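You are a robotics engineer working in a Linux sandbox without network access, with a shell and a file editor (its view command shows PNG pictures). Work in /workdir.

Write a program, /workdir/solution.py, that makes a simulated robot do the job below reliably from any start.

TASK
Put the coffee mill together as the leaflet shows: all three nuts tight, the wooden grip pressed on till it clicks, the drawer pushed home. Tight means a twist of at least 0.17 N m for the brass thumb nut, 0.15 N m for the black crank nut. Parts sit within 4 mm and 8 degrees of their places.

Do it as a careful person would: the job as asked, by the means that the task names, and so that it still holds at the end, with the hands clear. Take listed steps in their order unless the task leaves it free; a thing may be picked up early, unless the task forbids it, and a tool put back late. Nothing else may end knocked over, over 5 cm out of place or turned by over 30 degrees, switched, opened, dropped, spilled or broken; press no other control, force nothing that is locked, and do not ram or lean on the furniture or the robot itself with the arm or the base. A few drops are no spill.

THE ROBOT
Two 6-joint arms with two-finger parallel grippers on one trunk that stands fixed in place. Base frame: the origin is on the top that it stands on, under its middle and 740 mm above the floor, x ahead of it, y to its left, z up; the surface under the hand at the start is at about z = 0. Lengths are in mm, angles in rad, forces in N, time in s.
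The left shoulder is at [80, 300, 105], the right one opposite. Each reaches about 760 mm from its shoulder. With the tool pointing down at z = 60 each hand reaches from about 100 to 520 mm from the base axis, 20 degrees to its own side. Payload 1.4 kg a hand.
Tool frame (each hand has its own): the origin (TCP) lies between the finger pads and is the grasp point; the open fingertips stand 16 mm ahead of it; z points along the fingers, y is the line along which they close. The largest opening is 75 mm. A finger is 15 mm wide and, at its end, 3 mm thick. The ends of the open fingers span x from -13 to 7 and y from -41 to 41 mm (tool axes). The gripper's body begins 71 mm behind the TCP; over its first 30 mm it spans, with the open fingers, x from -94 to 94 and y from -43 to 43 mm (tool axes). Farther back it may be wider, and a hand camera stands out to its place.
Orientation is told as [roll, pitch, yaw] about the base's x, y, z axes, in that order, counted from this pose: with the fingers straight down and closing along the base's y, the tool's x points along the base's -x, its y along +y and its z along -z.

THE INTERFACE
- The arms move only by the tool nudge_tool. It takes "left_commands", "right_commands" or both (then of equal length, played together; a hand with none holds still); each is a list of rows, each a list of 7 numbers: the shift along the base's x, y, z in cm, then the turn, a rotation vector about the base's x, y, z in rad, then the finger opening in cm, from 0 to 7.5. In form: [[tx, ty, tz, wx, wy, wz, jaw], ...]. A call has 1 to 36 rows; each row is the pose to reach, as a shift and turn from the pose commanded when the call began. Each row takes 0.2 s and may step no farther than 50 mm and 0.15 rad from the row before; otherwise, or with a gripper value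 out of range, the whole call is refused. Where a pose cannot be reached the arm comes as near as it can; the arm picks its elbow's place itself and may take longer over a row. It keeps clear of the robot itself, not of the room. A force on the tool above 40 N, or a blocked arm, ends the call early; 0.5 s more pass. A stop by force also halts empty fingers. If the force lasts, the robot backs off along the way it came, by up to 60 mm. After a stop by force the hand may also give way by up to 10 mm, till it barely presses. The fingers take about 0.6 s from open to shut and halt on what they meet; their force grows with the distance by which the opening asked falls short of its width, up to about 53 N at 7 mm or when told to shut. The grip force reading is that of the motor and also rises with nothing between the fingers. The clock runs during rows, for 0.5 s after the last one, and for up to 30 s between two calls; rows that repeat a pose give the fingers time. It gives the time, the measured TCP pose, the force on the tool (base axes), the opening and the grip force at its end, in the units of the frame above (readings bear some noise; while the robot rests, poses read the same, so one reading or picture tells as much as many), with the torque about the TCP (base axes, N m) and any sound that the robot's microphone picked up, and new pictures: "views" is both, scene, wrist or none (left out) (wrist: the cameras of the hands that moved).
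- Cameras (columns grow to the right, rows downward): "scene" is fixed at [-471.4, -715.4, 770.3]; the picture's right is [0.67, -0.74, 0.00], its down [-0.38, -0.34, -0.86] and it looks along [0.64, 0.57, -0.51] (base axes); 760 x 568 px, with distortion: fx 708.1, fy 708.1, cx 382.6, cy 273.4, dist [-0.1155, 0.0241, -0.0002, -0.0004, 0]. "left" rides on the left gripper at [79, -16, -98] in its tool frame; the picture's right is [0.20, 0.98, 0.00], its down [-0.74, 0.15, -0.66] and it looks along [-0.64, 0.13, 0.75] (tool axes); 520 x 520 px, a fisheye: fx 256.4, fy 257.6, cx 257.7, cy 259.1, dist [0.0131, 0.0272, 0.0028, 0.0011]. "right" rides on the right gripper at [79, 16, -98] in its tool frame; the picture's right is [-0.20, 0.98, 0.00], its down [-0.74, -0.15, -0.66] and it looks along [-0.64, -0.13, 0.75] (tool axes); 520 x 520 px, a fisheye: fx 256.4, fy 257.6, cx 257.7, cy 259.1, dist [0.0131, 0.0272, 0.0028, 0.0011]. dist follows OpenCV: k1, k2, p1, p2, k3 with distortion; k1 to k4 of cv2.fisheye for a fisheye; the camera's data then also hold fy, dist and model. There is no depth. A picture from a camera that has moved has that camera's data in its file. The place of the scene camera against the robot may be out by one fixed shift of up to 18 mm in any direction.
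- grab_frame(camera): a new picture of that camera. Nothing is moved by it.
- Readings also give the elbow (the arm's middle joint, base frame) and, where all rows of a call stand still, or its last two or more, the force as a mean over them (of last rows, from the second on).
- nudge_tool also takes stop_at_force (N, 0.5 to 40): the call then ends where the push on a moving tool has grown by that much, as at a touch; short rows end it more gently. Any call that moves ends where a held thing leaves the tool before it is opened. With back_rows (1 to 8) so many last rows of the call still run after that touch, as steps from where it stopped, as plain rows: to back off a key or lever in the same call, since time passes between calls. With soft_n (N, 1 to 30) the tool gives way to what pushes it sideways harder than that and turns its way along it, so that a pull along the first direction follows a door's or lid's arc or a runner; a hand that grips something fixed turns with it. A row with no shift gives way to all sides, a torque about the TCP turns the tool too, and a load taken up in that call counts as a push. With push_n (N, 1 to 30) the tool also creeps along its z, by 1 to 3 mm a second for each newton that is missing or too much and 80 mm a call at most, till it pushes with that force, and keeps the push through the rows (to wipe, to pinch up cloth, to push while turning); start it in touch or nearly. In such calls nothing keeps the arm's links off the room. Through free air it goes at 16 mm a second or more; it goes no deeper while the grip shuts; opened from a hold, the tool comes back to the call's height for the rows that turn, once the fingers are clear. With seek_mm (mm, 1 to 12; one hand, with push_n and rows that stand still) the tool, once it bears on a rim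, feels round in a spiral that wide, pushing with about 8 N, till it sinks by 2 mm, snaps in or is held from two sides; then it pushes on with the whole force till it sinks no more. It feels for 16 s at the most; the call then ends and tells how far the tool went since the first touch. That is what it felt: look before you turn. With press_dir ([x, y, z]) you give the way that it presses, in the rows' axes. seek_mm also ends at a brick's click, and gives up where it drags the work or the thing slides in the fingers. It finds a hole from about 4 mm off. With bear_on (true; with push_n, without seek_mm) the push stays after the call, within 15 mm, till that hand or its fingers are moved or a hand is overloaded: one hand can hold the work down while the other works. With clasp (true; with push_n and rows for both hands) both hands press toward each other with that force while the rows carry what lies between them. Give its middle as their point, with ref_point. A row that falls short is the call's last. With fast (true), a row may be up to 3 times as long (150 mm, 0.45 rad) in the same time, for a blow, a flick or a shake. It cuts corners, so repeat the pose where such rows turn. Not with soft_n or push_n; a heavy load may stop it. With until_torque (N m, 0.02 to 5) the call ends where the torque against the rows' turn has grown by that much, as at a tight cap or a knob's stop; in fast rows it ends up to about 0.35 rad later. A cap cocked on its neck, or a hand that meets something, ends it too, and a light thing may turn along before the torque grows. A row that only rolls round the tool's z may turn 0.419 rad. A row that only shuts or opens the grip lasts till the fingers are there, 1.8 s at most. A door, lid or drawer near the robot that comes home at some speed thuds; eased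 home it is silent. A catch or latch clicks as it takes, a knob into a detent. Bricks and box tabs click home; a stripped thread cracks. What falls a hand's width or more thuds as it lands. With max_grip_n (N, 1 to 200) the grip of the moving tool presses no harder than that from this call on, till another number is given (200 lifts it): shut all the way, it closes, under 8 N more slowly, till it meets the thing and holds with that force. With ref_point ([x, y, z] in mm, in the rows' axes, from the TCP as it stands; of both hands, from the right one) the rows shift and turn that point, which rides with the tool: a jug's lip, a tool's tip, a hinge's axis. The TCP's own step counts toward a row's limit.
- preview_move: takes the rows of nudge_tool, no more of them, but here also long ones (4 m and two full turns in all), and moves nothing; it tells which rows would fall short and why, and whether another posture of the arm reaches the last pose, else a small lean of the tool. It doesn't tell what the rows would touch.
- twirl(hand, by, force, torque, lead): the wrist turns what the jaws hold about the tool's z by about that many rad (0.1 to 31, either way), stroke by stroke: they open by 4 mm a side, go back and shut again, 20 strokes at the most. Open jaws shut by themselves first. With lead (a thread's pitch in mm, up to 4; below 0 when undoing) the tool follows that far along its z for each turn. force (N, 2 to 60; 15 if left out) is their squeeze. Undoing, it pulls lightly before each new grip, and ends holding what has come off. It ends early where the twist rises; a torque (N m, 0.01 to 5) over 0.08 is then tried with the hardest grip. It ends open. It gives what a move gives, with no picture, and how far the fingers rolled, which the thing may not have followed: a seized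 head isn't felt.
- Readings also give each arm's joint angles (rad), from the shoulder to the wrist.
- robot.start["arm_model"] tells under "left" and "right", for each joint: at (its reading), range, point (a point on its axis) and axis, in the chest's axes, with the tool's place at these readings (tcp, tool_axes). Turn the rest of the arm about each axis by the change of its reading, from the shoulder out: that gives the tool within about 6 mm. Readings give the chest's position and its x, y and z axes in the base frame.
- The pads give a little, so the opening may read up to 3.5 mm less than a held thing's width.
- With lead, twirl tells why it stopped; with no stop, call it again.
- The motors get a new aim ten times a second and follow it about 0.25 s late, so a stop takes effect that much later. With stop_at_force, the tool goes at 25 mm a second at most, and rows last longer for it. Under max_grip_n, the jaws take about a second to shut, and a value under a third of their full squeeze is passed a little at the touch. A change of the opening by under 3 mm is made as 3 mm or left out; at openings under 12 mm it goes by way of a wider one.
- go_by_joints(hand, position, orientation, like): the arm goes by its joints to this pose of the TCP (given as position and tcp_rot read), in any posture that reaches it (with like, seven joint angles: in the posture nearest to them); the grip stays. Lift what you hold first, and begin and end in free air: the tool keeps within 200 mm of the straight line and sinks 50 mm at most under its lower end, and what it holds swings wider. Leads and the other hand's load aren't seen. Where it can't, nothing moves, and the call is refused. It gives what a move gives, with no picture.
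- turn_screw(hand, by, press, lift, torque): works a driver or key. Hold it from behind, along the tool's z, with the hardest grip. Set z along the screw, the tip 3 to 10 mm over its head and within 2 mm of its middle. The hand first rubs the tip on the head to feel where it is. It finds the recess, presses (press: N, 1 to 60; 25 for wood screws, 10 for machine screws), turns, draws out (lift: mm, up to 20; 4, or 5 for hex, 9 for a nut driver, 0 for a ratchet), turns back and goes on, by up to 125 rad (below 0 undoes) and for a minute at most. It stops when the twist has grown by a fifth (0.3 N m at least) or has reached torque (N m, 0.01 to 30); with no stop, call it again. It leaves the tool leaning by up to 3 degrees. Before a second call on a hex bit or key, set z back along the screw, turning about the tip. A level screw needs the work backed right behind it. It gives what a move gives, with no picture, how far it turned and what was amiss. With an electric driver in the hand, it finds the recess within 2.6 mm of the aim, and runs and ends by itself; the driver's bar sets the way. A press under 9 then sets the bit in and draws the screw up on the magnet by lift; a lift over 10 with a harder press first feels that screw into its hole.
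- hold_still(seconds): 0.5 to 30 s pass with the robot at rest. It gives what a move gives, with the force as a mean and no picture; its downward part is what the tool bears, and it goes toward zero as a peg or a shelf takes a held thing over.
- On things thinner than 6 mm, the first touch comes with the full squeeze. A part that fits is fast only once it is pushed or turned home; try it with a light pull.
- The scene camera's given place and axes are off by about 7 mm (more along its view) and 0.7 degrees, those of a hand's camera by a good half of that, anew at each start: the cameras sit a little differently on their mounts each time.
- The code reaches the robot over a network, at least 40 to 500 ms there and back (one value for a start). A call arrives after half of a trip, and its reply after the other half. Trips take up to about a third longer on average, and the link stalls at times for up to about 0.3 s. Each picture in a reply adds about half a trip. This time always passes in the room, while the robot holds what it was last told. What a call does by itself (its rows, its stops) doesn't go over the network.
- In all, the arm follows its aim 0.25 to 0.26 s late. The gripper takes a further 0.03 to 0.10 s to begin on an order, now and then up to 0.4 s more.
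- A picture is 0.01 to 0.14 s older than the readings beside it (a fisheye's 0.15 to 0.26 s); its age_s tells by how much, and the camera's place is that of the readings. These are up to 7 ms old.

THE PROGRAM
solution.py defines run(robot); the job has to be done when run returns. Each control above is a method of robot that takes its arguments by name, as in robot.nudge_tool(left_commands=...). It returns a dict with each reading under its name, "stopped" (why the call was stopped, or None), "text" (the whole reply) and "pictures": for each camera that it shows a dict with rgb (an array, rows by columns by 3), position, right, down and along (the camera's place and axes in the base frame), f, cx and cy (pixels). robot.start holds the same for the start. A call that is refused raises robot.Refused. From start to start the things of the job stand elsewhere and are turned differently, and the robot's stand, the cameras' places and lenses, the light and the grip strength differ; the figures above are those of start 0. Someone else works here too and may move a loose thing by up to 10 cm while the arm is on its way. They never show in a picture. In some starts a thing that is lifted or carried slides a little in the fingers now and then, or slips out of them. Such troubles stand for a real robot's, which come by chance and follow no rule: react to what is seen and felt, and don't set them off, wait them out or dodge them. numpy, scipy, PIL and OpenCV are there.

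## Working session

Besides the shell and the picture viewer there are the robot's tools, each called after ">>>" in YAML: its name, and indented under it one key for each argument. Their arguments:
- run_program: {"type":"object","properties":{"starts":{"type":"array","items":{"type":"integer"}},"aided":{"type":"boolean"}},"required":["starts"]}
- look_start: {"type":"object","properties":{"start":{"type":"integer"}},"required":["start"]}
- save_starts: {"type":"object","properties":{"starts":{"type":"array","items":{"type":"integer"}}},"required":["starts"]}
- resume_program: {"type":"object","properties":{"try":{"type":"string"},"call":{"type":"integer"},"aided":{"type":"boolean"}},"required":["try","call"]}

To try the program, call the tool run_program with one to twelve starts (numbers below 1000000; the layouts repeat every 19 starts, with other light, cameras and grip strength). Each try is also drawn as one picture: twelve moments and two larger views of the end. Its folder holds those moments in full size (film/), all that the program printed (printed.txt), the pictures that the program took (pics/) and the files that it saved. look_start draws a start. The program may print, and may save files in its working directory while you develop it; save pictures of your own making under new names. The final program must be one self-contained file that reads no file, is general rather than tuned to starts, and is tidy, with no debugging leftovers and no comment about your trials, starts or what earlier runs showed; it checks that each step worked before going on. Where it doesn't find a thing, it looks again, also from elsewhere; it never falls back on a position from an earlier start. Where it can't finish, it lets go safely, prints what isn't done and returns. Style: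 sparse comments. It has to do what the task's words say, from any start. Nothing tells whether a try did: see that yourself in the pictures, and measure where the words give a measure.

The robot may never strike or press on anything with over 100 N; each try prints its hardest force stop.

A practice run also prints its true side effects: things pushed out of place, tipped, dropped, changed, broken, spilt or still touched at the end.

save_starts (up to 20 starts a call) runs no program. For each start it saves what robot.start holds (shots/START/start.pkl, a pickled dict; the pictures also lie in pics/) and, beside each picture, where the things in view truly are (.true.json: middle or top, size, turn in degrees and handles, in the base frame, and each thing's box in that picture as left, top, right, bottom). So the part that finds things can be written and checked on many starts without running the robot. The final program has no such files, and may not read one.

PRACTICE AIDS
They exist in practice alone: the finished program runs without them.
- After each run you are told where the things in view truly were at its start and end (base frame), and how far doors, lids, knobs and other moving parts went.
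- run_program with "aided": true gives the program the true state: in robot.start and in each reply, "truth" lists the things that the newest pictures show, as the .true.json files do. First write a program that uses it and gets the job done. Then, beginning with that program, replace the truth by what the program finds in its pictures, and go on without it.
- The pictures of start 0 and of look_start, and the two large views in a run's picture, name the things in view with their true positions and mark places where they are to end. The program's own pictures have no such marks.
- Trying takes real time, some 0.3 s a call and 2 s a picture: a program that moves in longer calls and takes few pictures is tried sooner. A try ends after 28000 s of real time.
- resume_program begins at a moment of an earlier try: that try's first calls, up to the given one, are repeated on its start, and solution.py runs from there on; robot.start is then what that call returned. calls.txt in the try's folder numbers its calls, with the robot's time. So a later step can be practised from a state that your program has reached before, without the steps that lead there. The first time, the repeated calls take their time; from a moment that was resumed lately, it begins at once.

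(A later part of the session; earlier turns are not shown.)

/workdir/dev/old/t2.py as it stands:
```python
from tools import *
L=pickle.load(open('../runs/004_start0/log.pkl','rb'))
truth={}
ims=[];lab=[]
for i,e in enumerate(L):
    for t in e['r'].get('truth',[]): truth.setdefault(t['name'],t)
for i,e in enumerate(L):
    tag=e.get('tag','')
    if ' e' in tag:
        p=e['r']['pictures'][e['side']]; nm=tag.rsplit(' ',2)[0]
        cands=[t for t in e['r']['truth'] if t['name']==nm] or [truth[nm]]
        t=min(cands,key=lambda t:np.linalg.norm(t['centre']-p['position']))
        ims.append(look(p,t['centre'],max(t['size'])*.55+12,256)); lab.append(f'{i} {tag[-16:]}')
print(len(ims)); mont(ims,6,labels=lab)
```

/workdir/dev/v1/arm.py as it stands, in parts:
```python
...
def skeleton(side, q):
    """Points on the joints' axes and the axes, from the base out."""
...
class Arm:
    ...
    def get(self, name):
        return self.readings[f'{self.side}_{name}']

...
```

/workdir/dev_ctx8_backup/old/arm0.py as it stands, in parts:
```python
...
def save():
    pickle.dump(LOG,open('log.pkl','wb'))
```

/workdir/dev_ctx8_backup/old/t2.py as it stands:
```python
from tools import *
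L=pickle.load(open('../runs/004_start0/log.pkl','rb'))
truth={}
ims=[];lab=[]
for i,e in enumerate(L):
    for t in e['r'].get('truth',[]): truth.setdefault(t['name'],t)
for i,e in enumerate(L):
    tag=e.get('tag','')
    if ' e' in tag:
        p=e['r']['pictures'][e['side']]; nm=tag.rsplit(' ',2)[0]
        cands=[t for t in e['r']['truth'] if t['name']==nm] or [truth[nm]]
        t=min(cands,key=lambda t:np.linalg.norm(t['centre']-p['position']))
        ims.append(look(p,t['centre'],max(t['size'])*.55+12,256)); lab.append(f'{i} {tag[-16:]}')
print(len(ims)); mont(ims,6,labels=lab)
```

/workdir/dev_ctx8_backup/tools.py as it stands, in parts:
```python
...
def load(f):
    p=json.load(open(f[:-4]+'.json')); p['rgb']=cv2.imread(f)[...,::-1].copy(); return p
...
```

>>> run_program:
  starts: [1,5,12,16]
  aided: true

```text
start 1: the program ran to its end; ended at 409 s after 97 calls; force stops 0; side effects: mill topnut is still touched; picture: runs/057_start1/film.png
truly, at the start (base frame, mm): coffee mill body middle [248.0, 120.0, 49.0], turned -74.0 degrees; ring burr middle [156.0, 269.0, 16.0], turned 81.0 degrees; burr spindle middle [180.0, 345.0, 64.0], turned -90.0 degrees; copper hopper middle [292.0, 315.0, 34.0], turned -90.0 degrees; spindle bush middle [316.0, -40.0, 17.0], turned -104.0 degrees; hopper cover middle [227.0, -60.0, 15.0], turned -90.0 degrees; mill crank middle [111.0, -136.0, 18.0], turned -167.0 degrees; brass washer middle [230.0, -195.0, 18.0], turned -90.0 degrees; grounds drawer middle [204.0, 422.0, 31.0], turned -90.0 degrees; brass thumb nut middle [157.0, -54.0, 18.0], turned -154.0 degrees; brass thumb nut middle [82.0, 10.0, 10.0], turned 150.0 degrees; black crank nut middle [357.0, -138.0, 14.0],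 turned -85.0 degrees; wooden crank grip middle [151.0, -195.0, 21.0], turned 70.0 degrees; table football ball middle [324.0, -304.0, 22.0], turned 105.0 degrees; small ball dish middle [324.0, -304.0, 10.0], turned -75.0 degrees; burr board middle [230.0, 350.0, 17.0], turned -90.0 degrees
truly, at the end (base frame, mm): coffee mill body middle [248.0, 120.0, 49.0], turned -74.0 degrees; ring burr middle [249.0, 121.0, 92.0], turned -68.0 degrees; burr spindle middle [180.0, 345.0, 64.0], turned -90.0 degrees; copper hopper middle [292.0, 315.0, 34.0], turned -90.0 degrees; spindle bush middle [198.0, 268.0, 17.0], turned -15.0 degrees; hopper cover middle [227.0, -60.0, 15.0], turned -90.0 degrees; mill crank middle [111.0, -135.0, 18.0], turned -167.0 degrees; brass washer middle [230.0, -195.0, 18.0], turned -90.0 degrees; grounds drawer middle [204.0, 422.0, 31.0], turned -90.0 degrees; brass thumb nut middle [157.0, -54.0, 18.0], turned -154.0 degrees; brass thumb nut middle [82.0, 10.0, 10.0], turned 150.0 degrees; black crank nut middle [208.0, -144.0, 70.0], turned 11.0 degrees; wooden crank grip middle [151.0, -195.0, 21.0], turned 70.0 degrees; crank board middle [230.0, -110.0, 10.0], turned -90.0 degrees; table football ball middle [324.0, -304.0, 22.0], turned 105.0 degrees; small ball dish middle [324.0, -304.0, 10.0], turned -75.0 degrees
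    job.go(arm, shifted(T, 45 * UP)); arm.line(T); arm.release(7); arm.line(shifted(T, 45 * UP))
                ~~~~~~~^^^^^^^^^^^^
  File "solution.py", line 680, in shifted
    return pose(T[:3, :3], T[:3, 3] + d)
                ~^^^^^^^^
TypeError: 'NoneType' object is not subscriptable

start 5: the program ran to its end; ended at 624 s after 188 calls; force stops 0; side effects: none; picture: runs/057_start5/film.png
truly, at the start (base frame, mm): coffee mill body middle [319.0, 115.0, 49.0], turned -23.0 degrees; ring burr middle [269.0, 248.0, 16.0], turned 17.0 degrees; burr spindle middle [280.0, 345.0, 64.0], turned -90.0 degrees; copper hopper middle [404.0, 398.0, 34.0], turned -157.0 degrees; spindle bush middle [233.0, -161.0, 17.0], turned 87.0 degrees; hopper cover middle [325.0, -64.0, 15.0], turned -92.0 degrees; mill crank middle [420.0, -105.0, 20.0], turned 36.0 degrees; brass washer middle [323.0, -199.0, 18.0], turned -92.0 degrees; grounds drawer middle [219.0, 433.0, 30.0], turned 75.0 degrees; brass thumb nut middle [262.0, -43.0, 18.0], turned 42.0 degrees; brass thumb nut middle [262.0, -87.0, 18.0], turned -92.0 degrees; black crank nut middle [247.0, -206.0, 20.0], turned 10.0 degrees; wooden crank grip middle [338.0, -145.0, 21.0], turned 78.0 degrees; table football ball middle [341.0, -307.0, 22.0], turned 64.0 degrees; small ball dish middle [341.0, -307.0, 10.0], turned -116.0 degrees; burr board middle [330.0, 350.0, 17.0], turned -90.0 degrees
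truly, at the end (base frame, mm): coffee mill body middle [319.0, 115.0, 49.0], turned -23.0 degrees; ring burr middle [318.0, 115.0, 92.0], turned 39.0 degrees; burr spindle middle [280.0, 345.0, 64.0], turned -90.0 degrees; copper hopper middle [404.0, 398.0, 34.0], turned -157.0 degrees; spindle bush middle [381.0, 273.0, 17.0], turned 116.0 degrees; hopper cover middle [326.0, -64.0, 15.0], turned -92.0 degrees; mill crank middle [422.0, -104.0, 20.0], turned 37.0 degrees; brass washer middle [323.0, -199.0, 18.0], turned -149.0 degrees; grounds drawer middle [219.0, 433.0, 30.0], turned 75.0 degrees; brass thumb nut middle [262.0, -42.0, 18.0], turned 42.0 degrees; brass thumb nut middle [263.0, -86.0, 18.0], turned -92.0 degrees; black crank nut middle [248.0, -206.0, 20.0], turned 10.0 degrees; wooden crank grip middle [191.0, 261.0, 18.0], turned -159.0 degrees; red-striped towel middle [396.0, 571.0, 20.0], its own corners [[491.0, 648.0, 2.0], [424.0, 563.0, 1.0], [333.0, 493.0, 1.0], [349.0, 680.0, 1.0]], 24% lying open; burr board middle [330.0, 350.0, 17.0], turned -90.0 degrees; table football ball middle [341.0, -307.0, 22.0], turned 64.0 degrees
[('bush', 'ok', 25, []), ('grip', 'ok', 11, []), ('washer', 'ok', 41, [])]
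188 calls; []

start 12: the program ran to its end; ended at 578 s after 170 calls; force stops 3, the hardest at 40 N; side effects: none; picture: runs/057_start12/film.png
truly, at the start (base frame, mm): coffee mill body middle [273.0, 174.0, 49.0], turned -96.0 degrees; ring burr middle [263.0, 319.0, 16.0], turned 77.0 degrees; burr spindle middle [230.0, 395.0, 64.0], turned -90.0 degrees; copper hopper middle [402.0, 308.0, 31.0], turned -87.0 degrees; spindle bush middle [207.0, 39.0, 17.0], turned 81.0 degrees; hopper cover middle [277.0, -10.0, 15.0], turned -90.0 degrees; mill crank middle [391.0, -78.0, 18.0], turned -17.0 degrees; brass washer middle [280.0, -145.0, 18.0], turned -90.0 degrees; grounds drawer middle [253.0, 472.0, 31.0], turned -90.0 degrees; brass thumb nut middle [259.0, -107.0, 18.0], turned -169.0 degrees; brass thumb nut middle [354.0, -17.0, 18.0], turned 91.0 degrees; black crank nut middle [215.0, -95.0, 20.0], turned -90.0 degrees; wooden crank grip middle [215.0, -150.0, 26.0], turned -90.0 degrees; table football ball middle [361.0, -262.0, 22.0], turned 104.0 degrees; small ball dish middle [361.0, -262.0, 10.0], turned -76.0 degrees; burr board middle [280.0, 400.0, 17.0], turned -90.0 degrees
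truly, at the end (base frame, mm): coffee mill body middle [273.0, 173.0, 49.0], turned -96.0 degrees; ring burr middle [272.0, 173.0, 92.0], turned 28.0 degrees; burr spindle middle [230.0, 395.0, 64.0], turned -90.0 degrees; copper hopper middle [402.0, 308.0, 31.0], turned -87.0 degrees; spindle bush middle [426.0, 475.0, 9.0], turned 146.0 degrees; hopper cover middle [277.0, -10.0, 15.0], turned -90.0 degrees; mill crank middle [391.0, -78.0, 18.0], turned -17.0 degrees; brass washer middle [370.0, 159.0, 2.0], turned 23.0 degrees; grounds drawer middle [253.0, 472.0, 31.0], turned -90.0 degrees; brass thumb nut middle [354.0, -17.0, 18.0], turned 91.0 degrees; black crank nut middle [215.0, -95.0, 20.0], turned -90.0 degrees; wooden crank grip middle [422.0, 80.0, 13.0], turned -91.0 degrees; coffee mill leaflet middle [573.0, 154.0, 133.0], turned -88.0 degrees; crank board middle [280.0, -60.0, 10.0], turned -90.0 degrees; burr board middle [280.0, 400.0, 17.0], turned -90.0 degrees; red-striped towel middle [346.0, 621.0, 20.0], its own corners [[441.0, 698.0, 2.0], [374.0, 613.0, 1.0], [283.0, 543.0, 1.0], [299.0, 730.0, 1.0]], 24% lying open
  File "solution.py", line 1715, in park
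    arm.travel(parked(arm.side), self.airspace(arm))
    ~~~~~~~~~~^^^^^^^^^^^^^^^^^^^^^^^^^^^^^^^^^^^^^^
  File "solution.py", line 940, in travel
    raise Trouble(f'the {self.side} arm was stopped on its way: {stop}')
<run_path>.Trouble: the right arm was stopped on its way: stopped in row 2 (right hand): the force on the tool passed its limit at 40 N (the readings are from after the stop); the commanded pose is now the measured one

start 16: the program ran to its end; ended at 849 s after 249 calls; force stops 0; side effects: none; picture: runs/057_start16/film.png
truly, at the start (base frame, mm): coffee mill body middle [260.0, 120.0, 49.0], turned -90.0 degrees; ring burr middle [204.0, 277.0, 16.0], turned 94.0 degrees; burr spindle middle [235.0, 350.0, 64.0], turned -91.0 degrees; copper hopper middle [359.0, 280.0, 34.0], turned -135.0 degrees; spindle bush middle [361.0, -16.0, 17.0], turned -171.0 degrees; hopper cover middle [277.0, -60.0, 15.0], turned -90.0 degrees; mill crank middle [325.0, -171.0, 23.0], turned -83.0 degrees; brass washer middle [280.0, -195.0, 18.0], turned -90.0 degrees; grounds drawer middle [260.0, 427.0, 31.0], turned -91.0 degrees; brass thumb nut middle [163.0, -53.0, 12.0], turned 87.0 degrees; brass thumb nut middle [257.0, 6.0, 18.0], turned 151.0 degrees; black crank nut middle [275.0, -151.0, 20.0], turned -27.0 degrees; wooden crank grip middle [146.0, 66.0, 13.0], turned -47.0 degrees; table football ball middle [347.0, -291.0, 22.0], turned 89.0 degrees; small ball dish middle [347.0, -291.0, 10.0], turned -91.0 degrees; burr board middle [285.0, 354.0, 17.0], turned -91.0 degrees
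truly, at the end (base frame, mm): coffee mill body middle [260.0, 120.0, 49.0], turned -90.0 degrees; ring burr middle [260.0, 120.0, 92.0], turned 118.0 degrees; burr spindle middle [235.0, 350.0, 64.0], turned -91.0 degrees; copper hopper middle [359.0, 280.0, 34.0], turned -135.0 degrees; spindle bush middle [217.0, 263.0, 17.0], turned 95.0 degrees; hopper cover middle [277.0, -60.0, 15.0], turned -90.0 degrees; mill crank middle [325.0, -171.0, 23.0], turned -83.0 degrees; brass washer middle [281.0, -195.0, 18.0], turned 100.0 degrees; grounds drawer middle [260.0, 427.0, 31.0], turned -91.0 degrees; brass thumb nut middle [159.0, -53.0, 12.0], turned 88.0 degrees; brass thumb nut middle [257.0, 6.0, 18.0], turned 151.0 degrees; black crank nut middle [275.0, -151.0, 20.0], turned -27.0 degrees; red-striped towel middle [346.0, 571.0, 20.0], its own corners [[441.0, 648.0, 2.0], [374.0, 563.0, 1.0], [283.0, 493.0, 1.0], [299.0, 680.0, 1.0]], 24% lying open; burr board middle [285.0, 354.0, 17.0], turned -91.0 degrees; table football ball middle [347.0, -291.0, 22.0], turned 89.0 degrees; small ball dish middle [347.0, -291.0, 10.0], turned -91.0 degrees
[('bush', 'ok', 13, []), ('grip', 'ok', 15, []), ('washer', 'ok', 73, [])]
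249 calls; []
```

```bash
cd /workdir/dev; for s in 5 12 16; do echo "--- $s"; grep -a "=====\|nudge\|PUSHED\|MISPL\|shift\|TROUBLE\|^plan" ../runs/057_start$s/log.txt | cut -c1-220; done; cat lg
```

```text
--- 5
[37] ===== misplace bush
[49] MISPLACED bush [439.64  60.93   0.  ]
[51] nudge bush right [-43.67  17.91  -0.  ] 30.09 0.37
[56]    nudged [-3.37 -1.7   1.18][-0.2  0.8 -0.1] [-33.56  17.81   0.  ] None [6.70 1.20 1.40]
[59] PUSHED TO [10.53 84.08  8.34] True
[61] ===== recover bush
[63] shift bush 1.05 -> left [390.   276.51   8.  ] 0 6.08 1.05 0.00 0.00
[87] ===== misplace grip
[97] MISPLACED grip [229.09 135.57   0.  ]
[99] nudge grip right [ 23.44 -10.79  -0.  ] 30.09 -0.37
[104]    nudged [-0.45  0.8   2.48][ 0.2 -0.2  0.2] [17.02 -5.23 -0.  ] None [-4.20 3.50 5.70]
[107] PUSHED TO [ 20.15 120.86  17.99] True
[109] ===== recover grip
[121] ===== misplace washer
[134] MISPLACED washer [440.07  69.84  12.  ]
[136] nudge washer right [-40.68  18.23  -0.  ] 30.09 0.37
[141]    nudged [-1.53  1.74  1.31][-0.1  0.1  0.1] [-30.77  17.86   0.  ] None [6.30 0.10 3.70]
[144] PUSHED TO [  0.73 110.14   1.52] True
[146] ===== recover washer
[147] shift washer 0.35 -> left [150.   126.51   0.  ] 0 12.27 0.35 0.00 0.00
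[160] shift washer 1.85 -> right [ 333.67 -198.44   16.  ] 0 11.32 1.85 0.00 0.00
--- 12
[37] ===== misplace bush
[49] MISPLACED bush [373.34 183.8    0.  ]
[50] nudge bush left [-38.16   3.78  -0.  ] 0.00 0.00
[54]    nudged [-0.02  0.23  0.63][ 0.2  0.2 -0.2] [-13.6   -0.34  -0.  ] None [8.20 -0.70 4.70]
[56] PUSHED TO [-8.6  97.35  8.41] True
[57] ===== recover bush
[63] TROUBLE the fingers met something on their way to the bush
[67] shift bush 0.72 -> left [420.   481.38   0.  ] -5 5.86 5.40 5.00 0.00
[93] ===== misplace grip
[103] MISPLACED grip [247.76  71.5    0.  ]
[107] nudge grip left [ 2.69 27.62 -0.  ] 30.09 0.37
[111]    nudged [ 0.16 -0.07  0.41][ 0.2 -0.1  0.1] [ 5.04 22.86 -0.  ] None [0.50 -3.90 -0.70]
[113] PUSHED TO [32.17 89.01 13.1 ] True
[114] ===== recover grip
[115] shift grip 77.95 -> right [405.    76.38   0.  ] None 11.40 33.89 25.78 77.95
[130] shift grip 78.22 -> left [420.    16.38   0.  ] -65 5.43 13.22 13.22 78.22
[156] ===== misplace washer
[169] TROUBLE the right hand was stopped: stopped in row 5 (right hand): the force on the tool passed its limit at 40 N (the readings are from after the stop); the commanded pose is now the measured one
    note('===== misplace', name); job.attempt(misplace, name, tries=1); _troubles.clear(); job.withdraw()
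--- 16
[37] ===== misplace bush
[49] MISPLACED bush [163.11 121.24   0.  ]
[52] nudge bush right [34.5  -0.03 -0.  ] 30.09 -0.37
[57]    nudged [-0.06 -1.71  1.88][-0.7  0.1  0.1] [4.9  0.84 0.  ] stopped in row 7 (right hand): the force on the tool changed by as much as was asked; the commanded pose now lies on the row's line, as far along as the
[57] TROUBLE the bush could not be pushed into the open
[60] ===== recover bush
[74] ===== misplace grip
[75] shift grip 77.37 -> left [ 150.   -141.58    0.  ] -70 6.34 7.37 7.37 77.37
[98] MISPLACED grip [372.07 125.91   0.  ]
[100] nudge grip left [-33.87   0.07  -0.  ] 30.09 -0.37
[104]    nudged [ 0.09 -0.44  1.78][ 0.2 -0.2 -0.1] [-26.34  -0.36   0.  ] None [3.60 1.10 0.40]
[106] PUSHED TO [-6.72 92.11 20.01] True
[107] ===== recover grip
[123] ===== misplace washer
[163] MISPLACED washer [380.33 106.58  12.  ]
[165] nudge washer right [-41.3   -0.21  -0.  ] 30.09 0.37
[170]    nudged [-2.71 -0.31  0.33][-0.3  0.4  0. ] [-32.41   3.68   0.  ] None [5.40 1.70 1.10]
[173] PUSHED TO [19.84 95.16  1.45] True
[175] ===== recover washer
[176] shift washer 0.65 -> left [405.   158.42   0.  ] 0 14.47 0.65 0.00 0.00
[191] shift washer 0.87 -> left [405.    98.42   0.  ] 0 11.67 0.87 0.00 0.00
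[206] shift washer 0.26 -> left [405.    38.42   0.  ] 0 12.35 0.26 0.00 0.00
[219] shift washer 0.81 -> right [ 289.4  -196.58   16.  ] 0 13.36 0.81 0.00 0.00
#!/bin/bash
# lg RUN [width] [from] [to]: log without obs lines (OBS=1 keeps them)
cat /workdir/runs/$1*/log.txt | sed 's/np.float64//g; s/  */ /g; s/\.00//g; s/stopped in row \([0-9]*\) (\(left\|right\) hand)/stop\1/' | awk -v a=${3:-0} -v b=${4:-99999} '/^\[[0-9]+\]/{n=substr($1,2)+0} n>=a&&n<=b' | { [ -n "$OBS" ] && cat || grep -v -E "\] obs |slipped"; } | grep -v "turn [1-9].*None" | cut -c1-${2:-200}
```

View /workdir/runs/057_start12/film.png

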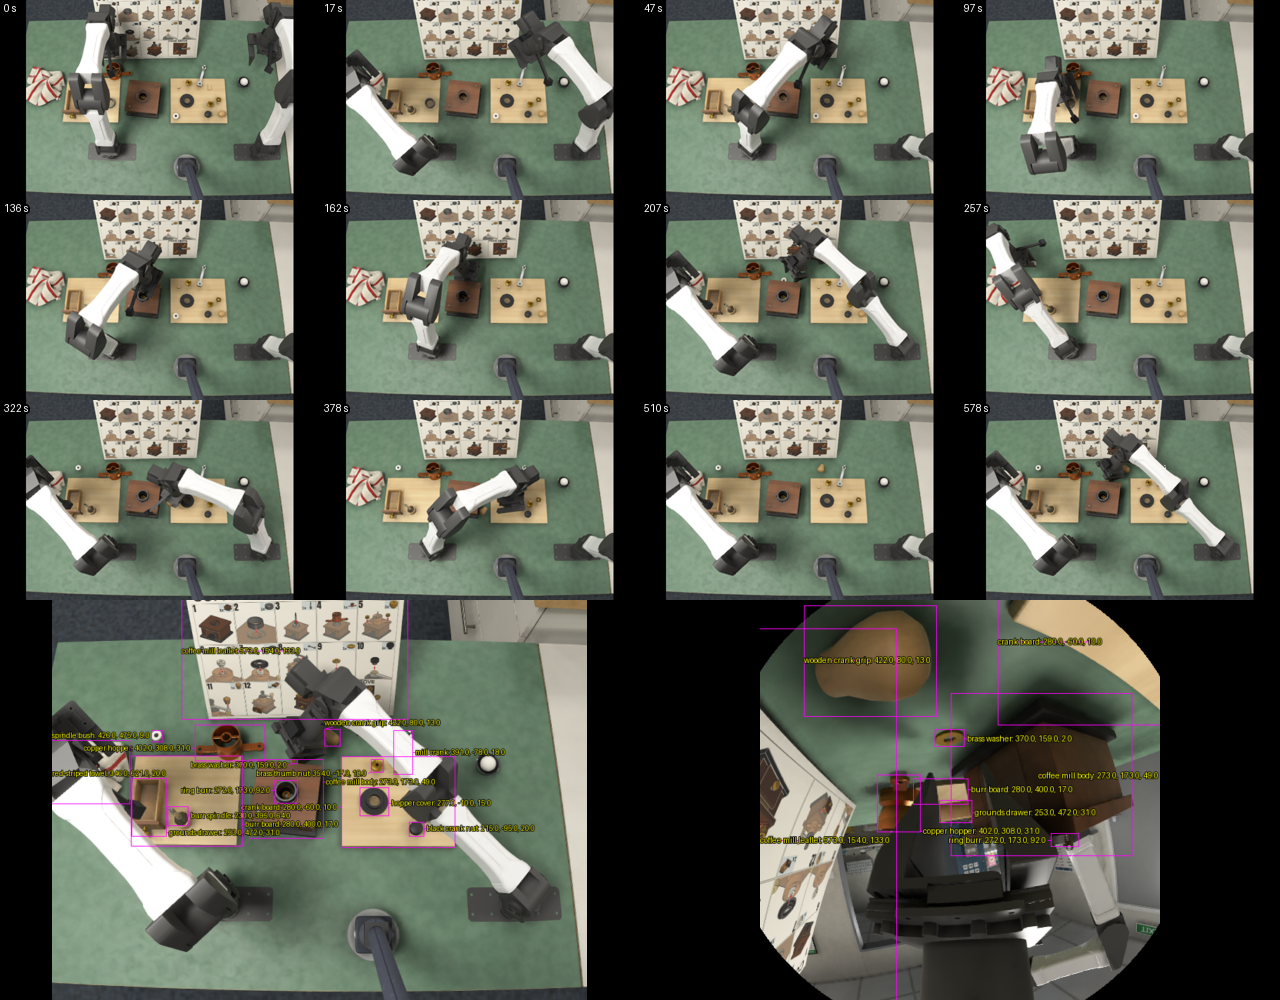

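```bash
cd /workdir/dev; tail -8 ../runs/057_start12/calls.txt | cut -c1-400; ./lg 057_start12 250 150 | head -30; tail -12 ../runs/057_start12/trace.txt | cut -c1-600; ls ../runs/057_start12/ ../runs/057_start12/film
```

```text
163 559.3 s nudge_tool
164 560.5 s nudge_tool
165 563.5 s nudge_tool
166 568.5 s nudge_tool
167 571.8 s nudge_tool
168 573.0 s nudge_tool
169 576.6 s nudge_tool
170 577.7 s nudge_tool
[152] put down grip [1.03 0.46 0.82][ 0.2 -0.1 -0.1] 33.75
[156] ===== misplace washer
[157] locate washer [(0 0.48 2.22 2.22)] [([280 -145 18] [16 19] -90 0)]
[157] plan washer right 3.14 39.95 40 [-4.27 0. 9.76]
[164] gripped washer 20.60 21.50 [-2.59 0.67 -1.15][-0.1 0.2 -0.1]
[164] in hand [ 0.59 0.03 -1.09][-0.2 -0.4 -0.1] -0.62
[169] TROUBLE the right hand was stopped: stop5: the force on the tool passed its limit at 40 N (the readings are from after the stop); the commanded pose is now the measured one
[169] ---- checkpoint trouble
[170] Traceback (most recent call last):
 File "solution.py", line 3010, in run
 try: _run(robot); print(_calls[0], 'calls;', _troubles); checkpoint(_job[0], 'end')
 ~~~~^^^^^^^
 File "solution.py", line 3045, in _run
 note('===== misplace', name); job.attempt(misplace, name, tries=1); _troubles.clear(); job.withdraw()
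 ~~~~~~~~~~~~^^
 File "solution.py", line 2908, in withdraw
 self.park(arm)
 ~~~~~~~~~^^^^^
 File "solution.py", line 2257, in park
 super().park(arm)
 ~~~~~~~~~~~~^^^^^
 File "solution.py", line 1715, in park
 arm.travel(parked(arm.side), self.airspace(arm))
 ~~~~~~~~~~^^^^^^^^^^^^^^^^^^^^^^^^^^^^^^^^^^^^^^
 File "solution.py", line 940, in travel
 raise Trouble(f'the {self.side} arm was stopped on its way: {stop}')
<run_path>.Trouble: the right arm was stopped on its way: stop2: the force on the tool passed its limit at 40 N (the readings are from after the stop); the commanded pose is now the measured one

[170] ---- checkpoint crash
159 nudge_tool right (3, [1.71, 0.02, -1.62, -0.01, -0.03, -0.02, 3.55]) {'views': 'none', 'stop_at_force': 22} [254.9, -129.4, 50.6] [0.0, -0.2, 1.4] [0.02, 0.06, -0.01] 35.9 None {'stops so far': '1, the hardest at 40 N'}
160 nudge_tool right (6, [1.2, 0.17, -1.55, 0.0, 0.01, 0.01, 3.55]) {'views': 'wrist', 'stop_at_force': 14} [269.7, -128.5, 37.7] [0.0, -1.5, 4.1] [-0.06, 0.07, 0.02] 35.9 None {'stops so far': '1, the hardest at 40 N'}
161 nudge_tool right (1, [-0.07, -0.33, 0.17, -0.01, 0.02, 0.01, 3.55]) {'views': 'none', 'stop_at_force': 22} [272.2, -129.8, 39.8] [-1.0, 0.4, -1.5] [0.04, -0.04, -0.02] 35.9 None {'stops so far': '1, the hardest at 40 N'}
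162 nudge_tool right (1, [-0.31, -0.15, -0.27, -0.01, 0.01, 0.01, 3.55]) {'views': 'none', 'stop_at_force': 22} [269.6, -129.9, 38.1] [0.3, 0.2, 1.0] [0.03, -0.04, -0.04] 35.9 None {'stops so far': '1, the hardest at 40 N'}
163 nudge_tool right (1, [0.26, -0.16, 0.08, -0.0, -0.01, -0.02, 3.55]) {'views': 'none', 'stop_at_force': 22} [269.9, -130.4, 37.9] [-1.5, -2.5, 0.6] [0.07, 0.0, 0.05] 35.9 None {'stops so far': '1, the hardest at 40 N'}
164 nudge_tool right (2, [0.0, 0.0, 0.0, 0.0, 0.0, 0.0, 0.0]) {'views': 'wrist', 'max_grip_n': 60} [270.4, -129.2, 37.8] [-1.7, -2.1, 0.5] [0.04, 0.01, 0.05] 20.6 None {'stops so far': '1, the hardest at 40 N'}
165 nudge_tool right (6, [-0.11, -0.04, 4.79, 0.0, -0.0, 0.01, 0.0]) {'views': 'none', 'stop_at_force': 22} [269.4, -132.2, 82.8] [0.3, 0.5, -2.4] [0.04, -0.02, 0.0] 20.6 None {'stops so far': '1, the hardest at 40 N'}
166 nudge_tool right (21, [9.7, 31.09, -1.19, -0.09, -0.11, 1.98, 0.0]) {'views': 'wrist'} [376.1, 183.5, 83.0] [2.6, -3.2, 6.0] [0.0, 0.46, -0.04] 20.6 None {'stops so far': '1, the hardest at 40 N'}
167 nudge_tool right (6, [0.08, 0.33, -5.03, -0.03, 0.0, 0.0, 0.0]) {'views': 'none', 'stop_at_force': 22} [364.8, 180.1, 28.0] [-3.7, -5.2, 2.8] [-0.04, -0.05, -0.04] 20.6 None {'stops so far': '1, the hardest at 40 N'}
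168 nudge_tool right (2, [0.0, 0.0, 0.0, 0.0, 0.0, 0.0, 3.46]) {'views': 'none'} [371.5, 184.0, 29.1] [5.6, 2.5, 8.1] [-0.11, 0.19, -0.09] 34.2 None {'stops so far': '1, the hardest at 40 N'}
169 nudge_tool right (5, [-0.74, -0.46, 4.67, 0.0, 0.03, -0.01, 3.46]) {'views': 'none', 'stop_at_force': 22} [375.9, 179.1, 40.9] [-2.3, -1.6, 0.0] [0.0, 0.0, 0.02] 34.6 stopped in row 5 (right hand): the force on the tool passed its limit at 40 N (the readings are from after the stop); the commanded pose is now the measured one {'stops so far': '2, the hardest at 40 N', 'stopped in row 5 (right hand)': 'the force on the tool passed its limit at 40 N (the readings are from after the stop); the commanded pose is now the measured one'}
170 nudge_tool right (36, [-10.87, -67.4, 22.52, -0.03, 0.17, -2.87, 3.46]) {'views': 'none'} [374.5, 177.6, 39.3] [-3.1, -3.0, -0.3] [0.05, 0.06, 0.01] 34.6 stopped in row 2 (right hand): the force on the tool passed its limit at 40 N (the readings are from after the stop); the commanded pose is now the measured one {'stops so far': '3, the hardest at 40 N', 'stopped in row 2 (right hand)': 'the force on the tool passed its limit at 40 N (the readings are from after the stop); the commanded pose is now the measured one'}
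../runs/057_start12/:
calls.txt
film
film.png
log.txt
moves.pkl
o0023_locate.pkl
o0023_locate_ring.png
o0024_obs.pkl
o0024_obs_ring.png
o0027_obs.pkl
o0027_obs_ring.png
o0029_obs.pkl
o0029_obs_ring.png
o0030_obs.pkl
o0030_obs_ring.png
o0031_obs.pkl
o0031_obs_ring.png
o0034_obs.pkl
o0034_obs_ring.png
o0037_obs.pkl
o0037_obs_ring.png
o0039_locate.pkl
o0039_locate_bush.png
o0040_obs.pkl
o0040_obs_bush.png
o0044_obs.pkl
o0044_obs_bush.png
o0046_obs.pkl
o0046_obs_bush.png
o0050_locate.pkl
o0050_locate_bush.png
o0056_locate.pkl
o0056_locate_bush.png
o0058_locate.pkl
o0058_locate_bush.png
o0060_obs.pkl
o0060_obs_bush.png
o0061_obs.pkl
o0061_obs_bush.png
o0067_locate.pkl
o0067_locate_bush.png
o0068_obs.pkl
o0068_obs_bush.png
o0073_obs.pkl
o0073_obs_bush.png
o0075_obs.pkl
o0075_obs_bush.png
o0081_locate.pkl
o0081_locate_bush.png
o0082_obs.pkl
o0082_obs_bush.png
o0085_obs.pkl
o0085_obs_bush.png
o0087_obs.pkl
o0087_obs_bush.png
o0094_locate.pkl
o0094_locate_grip.png
o0095_obs.pkl
o0095_obs_grip.png
o0098_obs.pkl
o0098_obs_grip.png
o0100_obs.pkl
o0100_obs_grip.png
o0105_locate.pkl
o0105_locate_grip.png
o0106_locate.pkl
o0106_locate_grip.png
o0107_locate.pkl
o0107_locate_grip.png
o0113_locate.pkl
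o0113_locate_grip.png
o0115_locate.pkl
o0115_locate_grip.png
o0117_obs.pkl
o0117_obs_grip.png
o0122_obs.pkl
o0122_obs_grip.png
o0124_obs.pkl
o0124_obs_grip.png
o0130_locate.pkl
o0130_locate_grip.png
o0131_obs.pkl
o0131_obs_grip.png
o0134_obs.pkl
o0134_obs_grip.png
o0136_obs.pkl
o0136_obs_grip.png
o0141_locate.pkl
o0141_locate_grip.png
o0143_obs.pkl
o0143_obs_grip.png
o0148_obs.pkl
o0148_obs_grip.png
o0150_obs.pkl
o0150_obs_grip.png
o0157_locate.pkl
o0157_locate_washer.png
o0158_obs.pkl
o0158_obs_washer.png
o0160_obs.pkl
o0160_obs_washer.png
o0164_obs.pkl
o0164_obs_washer.png
o0166_obs.pkl
o0166_obs_washer.png
pics
printed.txt
solution.py
state_0057_stepbush.pkl
state_0063_trouble.pkl
state_0114_stepgrip.pkl
state_0169_trouble.pkl
state_0170_crash.pkl
trace.txt

../runs/057_start12/film:
00_0s.png
01_17s.png
02_47s.png
03_97s.png
04_136s.png
05_162s.png
06_207s.png
07_257s.png
08_322s.png
09_378s.png
10_510s.png
11_578s.png
```

```bash
cd /workdir/dev; ls ../runs/057_start12/pics | tail -4; python - <<'EOF'
from PIL import Image
a=Image.open('/workdir/runs/057_start12/film/11_578s.png'); print(a.size)
w,h=a.size
a.crop((w*.25,h*.05,w*.85,h*.65)).resize((1100,int(1100*h/w))).save('/tmp/a.png')
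EOF
```

```text
200_right.json
200_right.png
202_right.json
202_right.png
(640, 400)
```

View /tmp/a.png

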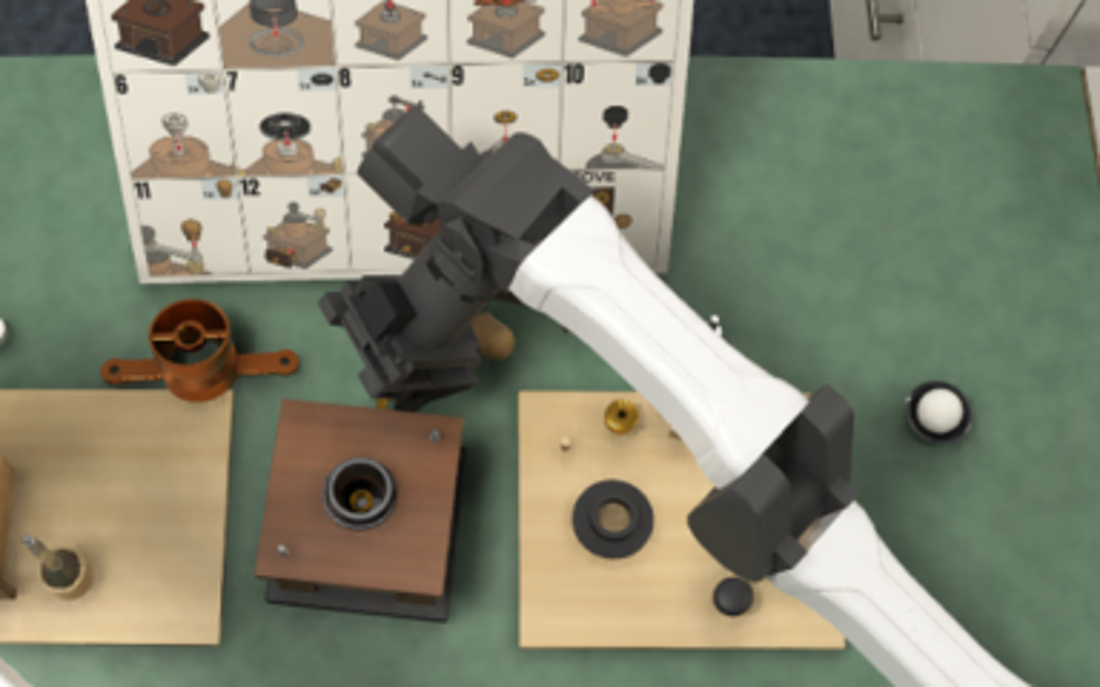

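```bash
cd /workdir/dev; grep -a "^6[0-4] " ../runs/057_start12/trace.txt | cut -c1-330; cat t14.py; cat > t59.py <<'EOF'
from t14 import *
import pickle
np.set_printoptions(precision=2,suppress=True,linewidth=200)
M=pickle.load(open('/workdir/runs/057_start12/moves.pkl','rb'))
for m in M:
    if m[0] in (61,62,63,166,167,168,169,170):
        print(m[0],m[1],'from',m[2][0],'to',m[2][-1],'got',m[4],m[7] and m[7][:30])
        print('   skeleton',skeleton(m[1],m[4])[0][2:].round())
EOF
./py t59.py
```

```text
60 nudge_tool right (35, [10.42, 65.51, -21.42, 0.11, -0.33, 2.97, 5.99]) {'views': 'wrist'} [373.3, 162.0, 55.5] [-6.3, -5.2, -1.5] [0.0, 0.0, 0.01] 59.8 None {}
61 nudge_tool right (2, [0.0, 0.0, 0.0, 0.0, 0.0, 0.0, 5.99]) {'views': 'wrist'} [373.2, 161.8, 55.4] [-5.6, -4.5, -0.7] [-0.02, 0.0, 0.0] 59.8 None {}
62 nudge_tool right (3, [-0.34, 2.35, -1.14, 0.01, 0.02, -0.01, 3.79]) {'views': 'none', 'stop_at_force': 22} [372.4, 186.3, 45.1] [-4.4, -3.3, -0.7] [0.05, -0.08, 0.0] 37.8 None {}
63 nudge_tool right (5, [-0.58, 1.16, -1.45, -0.01, -0.0, -0.0, 3.79]) {'views': 'none', 'stop_at_force': 14} [366.9, 179.8, 28.8] [3.7, 2.2, -0.8] [-0.04, 0.02, 0.03] 37.8 stopped in row 2 (right hand): the force on the tool passed its limit at 40 N (the readings are from after the stop); the commanded pose is now the measured 
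64 nudge_tool right (3, [-0.19, -0.26, 1.33, -0.01, 0.01, 0.0, 3.79]) {'views': 'none', 'stop_at_force': 20} [366.3, 179.3, 34.5] [1.4, 2.1, -1.9] [0.01, 0.07, 0.01] 37.8 stopped in row 3 (right hand): the force on the tool changed by as much as was asked; the commanded pose now lies on the row's line, as far along as the tool g
from t2 import *
def make_worlds(Ls):
    for L in Ls:
        arms,views,tr,B,objs=calibrated(L); w=World(B); w.things['leaflet']=find_leaflet(views,w).pose
        b=objs[0][1]; k=np.round(wrap(np.radians(tr['body'][0]['yaw'])-heading_of(b))/np.pi*2); w.things['body']=b@pose(rz(k*np.pi/2)); sh=b[:2,3]-tr['body'][0]['centre'][:2]
        for view in views: view.screens=[(SHAPES['body'],inv(view.C)@w.things['body'])]
        for name in LOOSE:
            f=search(kind(name),views,w,*w.region(),hints=[w.cup]*(name=='spindle'))
            if f and f[0].edge>.33: w.things[name]=tidy(name,f[0].pose)
            else: print(L,'MISSING',name)
            if name in w.things and kind(name) in tr:
                d=min(np.hypot(*(middle(name,w.things[name])[:2]-sh-t['centre'][:2])) for t in tr[kind(name)])
                if d>8: print(L,name,'off',d)
        pickle.dump((B,w.things,[(a.theta,a.mount) for a in arms]),open(f'w/{L}.pkl','wb')); print(L,sh,flush=True)
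def mill_world(L,upto):
    B,things,cal=pickle.load(open(f'w/{L}.pkl','rb'))
    job=load_job('../runs/025_start3/state_0467_washerdone.pkl'); w=job.world=World(B); w.things=things; w.home=things['body']
    for a,(th,m) in zip(job.arms,cal):
        a.theta,a.mount,a.drift=th,m,np.eye(4); T=forward(a.side,parked(a.side))
        job.readings[a.side+'_position']=T[:3,3]; job.readings[a.side+'_tcp_rot']=Rotation.from_matrix(T[:3,:3]@DOWN).as_euler('xyz')
    w.bases=[placed([item], arm.base)[0] for item, arm in zip(BASES, job.arms)]
    for n in upto: w.mark_fitted(n,job.seat(n))
    return job
ORDER='ring spindle hopper nut1 nut2 bush cover crank washer cap grip drawer'.split()
if __name__=='__main__': make_worlds(map(int,sys.argv[1:]))
62 right from [ 0.8   1.06  0.62  1.19 -0.84 -1.34] to [ 0.83  1.19  0.42  1.21 -0.84 -1.29] got [ 0.83  1.17  0.46  1.18 -0.84 -1.28] None
   skeleton [[ 237. -105.  209.]
 [ 403.   78.  254.]
 [ 420.   96.  184.]]
63 right from [ 0.83  1.17  0.46  1.18 -0.84 -1.28] to [ 0.86  1.18  0.48  1.13 -0.84 -1.26] got [ 0.83  1.19  0.48  1.2  -0.85 -1.28] stopped in row 2 (right hand):
   skeleton [[ 239. -104.  204.]
 [ 407.   80.  240.]
 [ 421.   95.  168.]]
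166 right from [ 0.87 -0.44  2.45  0.5   0.45  0.58] to [ 0.88  1.15  0.34  1.3  -0.65 -1.16] got [ 0.87  1.13  0.33  1.26 -0.65 -1.16] None
   skeleton [[ 227. -101.  217.]
 [ 379.   81.  302.]
 [ 398.  103.  234.]]
167 right from [ 0.87  1.13  0.33  1.26 -0.65 -1.16] to [ 0.88  1.1   0.59  1.08 -0.64 -1.16] got [ 0.89  1.08  0.64  1.08 -0.64 -1.16] None
   skeleton [[ 220. -104.  229.]
 [ 379.   91.  252.]
 [ 395.  110.  182.]]
169 right from [ 0.88  1.09  0.63  1.06 -0.64 -1.16] to [ 0.88  1.22  0.19  1.36 -0.64 -1.15] got [ 0.86  1.18  0.42  1.21 -0.69 -1.15] stopped in row 5 (right hand):
   skeleton [[ 233. -101.  207.]
 [ 394.   85.  262.]
 [ 410.  104.  192.]]
170 right from [ 0.86  1.18  0.42  1.21 -0.69 -1.15] to [-0.75 -0.25  1.55  1.2   0.    0.  ] got [ 0.86  1.15  0.47  1.18 -0.7  -1.15] stopped in row 2 (right hand):
   skeleton [[ 231. -103.  212.]
 [ 394.   84.  260.]
 [ 410.  103.  190.]]
```

```bash
cd /workdir/dev; sed -n 30,120p kin.py; cat > t60.py <<'EOF'
import sys,glob,pickle,numpy as np
np.set_printoptions(precision=2,suppress=True,linewidth=200)
for f in sorted(glob.glob('/workdir/runs/0[45]*/moves.pkl')):
    try: M=pickle.load(open(f,'rb'))
    except Exception as e: continue
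    if not M or len(M[0])<10: continue
    low=[(m[0],round(float(m[2][:,2].min()),2),m[9],bool(m[8].get('stop_at_force')),(m[7] or '')[35:60]) for m in M if m[2][:,2].min()<0.6]
    if low: print(f.split('/')[-2],len(M),len(low),min(l[1] for l in low),[l for l in low if l[4]][:3], 'contact moves:',[(l[0],l[1],l[2]) for l in low if l[3]][:4])
EOF
python t60.py | cut -c1-260
```

```text
def rotvec(R):
    return Rotation.from_matrix(R).as_rotvec()


def rx(a):
    c, s = np.cos(a), np.sin(a)
    return np.array([[1, 0, 0], [0, c, -s], [0, s, c]])


def ry(a):
    c, s = np.cos(a), np.sin(a)
    return np.array([[c, 0, s], [0, 1, 0], [-s, 0, c]])


def rz(a):
    c, s = np.cos(a), np.sin(a)
    return np.array([[c, -s, 0], [s, c, 0], [0, 0, 1]])


def wrap(a, period=2 * np.pi):
    return (a + period / 2) % period - period / 2


def pose(R=np.eye(3), p=(0, 0, 0)):
    T = np.eye(4)
    T[:3, :3], T[:3, 3] = R, p
    return T


def apply(T, pts):
    return np.asarray(pts, float) @ T[:3, :3].T + T[:3, 3]


def heading_of(T):
    return np.arctan2(T[1, 0], T[0, 0])


def tilt_of(T):
    return np.arccos(np.clip(T[2, 2], -1, 1))


def shoulder(side):
    return vec(60, 300 if side == 'left' else -300, 105)


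def forward(side, q):
    A = rz(q[0])
    elbow = shoulder(side) + A @ (vec(20, 0, 0) + ry(q[1]) @ vec(0, 0, 264))
    pitch = elbow + A @ ry(q[1] + q[2]) @ vec(-60, 0, 245)
    B = A @ ry(q[1] + q[2] + q[3])
    R = B @ rx(q[4]) @ rz(q[5])
    return pose(R, pitch + 74 * B[:, 2] + R @ WRIST_TO_TCP)


def inverse(side, T):
    R = T[:3, :3]
    w = T[:3, 3] - R @ WRIST_TO_TCP - shoulder(side)
    q1 = np.arctan2(w[1], w[0])
    L = rz(-q1) @ R
    q5 = -np.arcsin(np.clip(L[1, 2], -1, 1))
    s = np.arctan2(L[0, 2], L[2, 2]) % (2 * np.pi)
    q6 = np.arctan2(L[1, 0], L[1, 1])
    r, z = np.hypot(w[0], w[1]) - 20 - 74 * np.sin(s), w[2] - 74 * np.cos(s)
    a, b = 264.0, np.hypot(60, 245)
    c = (r * r + z * z - a * a - b * b) / (2 * a * b)
    if abs(c) > 0.995:
        return None
    bend = np.arccos(c)
    q2 = np.arctan2(r, z) - np.arctan2(b * np.sin(bend), a + b * c)
    q3 = bend + np.arctan2(60, 245)
    return vec(q1, q2, q3, s - q2 - q3, q5, q6)


def margin(q):
    """How far the joints are from their ends, and the wrist from the first joint's axis."""
    if q is None:
        return -9.0
    a, b, c = np.cumsum(q[1:4])
    radius = 20 + 264 * np.sin(a) + 245 * np.sin(b) - 60 * np.cos(b) + 74 * np.sin(c)
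    return min((q - Q_LOW).min(), (Q_HIGH - q).min(), (radius - 60) / 300)


def hand_frame(yaw, tilt=0.0, roll=0.0):
    return rz(yaw) @ ry(-tilt) @ DOWN @ rz(roll)


def read_pose(r, side):
    return pose(Rotation.from_euler('xyz', r[side + '_tcp_rot']).as_matrix() @ DOWN, r[side + '_position'])


def read_joints(r, side):
040_start39 572 3 0.44 [] contact moves: []
042_start78 469 3 0.34 [] contact moves: [(278, 0.34, 'bush')]
042_start80 426 2 0.45 [] contact moves: []
042_start81 542 3 0.42 [] contact moves: [(542, 0.51, None)]
042_start82 446 1 0.59 [] contact moves: []
042_start83 321 1 0.38 [] contact moves: []
042_start84 465 5 0.23 [] contact moves: [(395, 0.52, None)]
042_start85 468 1 0.53 [] contact moves: []
042_start86 566 3 0.54 [] contact moves: [(170, 0.6, None), (297, 0.54, None)]
042_start88 424 9 0.2 [] contact moves: [(364, 0.39, 'crank'), (365, 0.37, 'crank'), (366, 0.52, 'crank'), (374, 0.2, None)]
044_start145 490 3 0.42 [] contact moves: []
044_start146 498 8 0.34 [] contact moves: [(120, 0.49, None), (365, 0.5, 'crank'), (428, 0.6, 'washer'), (444, 0.34, 'washer')]
044_start148 507 4 0.45 [] contact moves: [(606, 0.53, None)]
044_start150 517 1 0.28 [] contact moves: []
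044_start151 552 7 0.27 [] contact moves: [(497, 0.51, 'washer'), (546, 0.37, None)]
048_start153 462 3 0.36 [] contact moves: []
048_start154 391 5 0.36 [] contact moves: []
048_start155 456 2 0.39 [] contact moves: []
048_start156 397 1 0.59 [] contact moves: [(91, 0.59, 'nut1')]
048_start157 495 8 0.41 [] contact moves: [(330, 0.5, 'bush'), (480, 0.55, None), (498, 0.44, None)]
048_start158 479 1 0.6 [] contact moves: []
048_start159 503 6 0.24 [] contact moves: [(477, 0.49, 'cap'), (485, 0.24, None)]
048_start160 424 3 0.53 [] contact moves: []
048_start161 545 1 0.57 [] contact moves: []
051_start162 450 5 0.37 [] contact moves: [(248, 0.52, None), (606, 0.39, None)]
051_start163 465 2 0.56 [] contact moves: []
051_start164 454 2 0.54 [] contact moves: []
051_start165 576 7 0.44 [] contact moves: [(413, 0.5, 'crank'), (422, 0.52, None), (537, 0.44, None)]
051_start166 628 4 0.27 [] contact moves: []
051_start167 490 3 0.52 [] contact moves: [(612, 0.59, None)]
051_start168 463 2 0.44 [] contact moves: []
051_start169 423 5 0.39 [] contact moves: []
051_start170 498 13 0.36 [] contact moves: [(302, 0.36, 'bush'), (323, 0.42, 'bush'), (487, 0.43, None), (507, 0.4, None)]
053_start173 409 5 0.45 [] contact moves: []
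053_start174 433 1 0.41 [] contact moves: []
053_start176 508 5 0.5 [] contact moves: [(395, 0.55, 'bush'), (474, 0.58, None)]
053_start178 468 8 0.32 [] contact moves: [(430, 0.52, 'cap'), (431, 0.46, 'cap')]
053_start179 424 5 0.45 [] contact moves: []
053_start185 455 4 0.26 [] contact moves: []
056_start9 347 4 0.42 [] contact moves: [(347, 0.51, None)]
057_start1 82 1 0.38 [] contact moves: []
057_start12 148 13 0.19 [(63, 0.46, None, True, 'force on the tool passed '), (64, 0.36, None, True, 'force on the tool changed'), (169, 0.19, None, True, 'force on the tool passed ')] contact moves: [(62, 0.42, None), (63, 0.46, None), (64, 0.36, None), (151,
057_start16 218 1 0.5 [] contact moves: []
```

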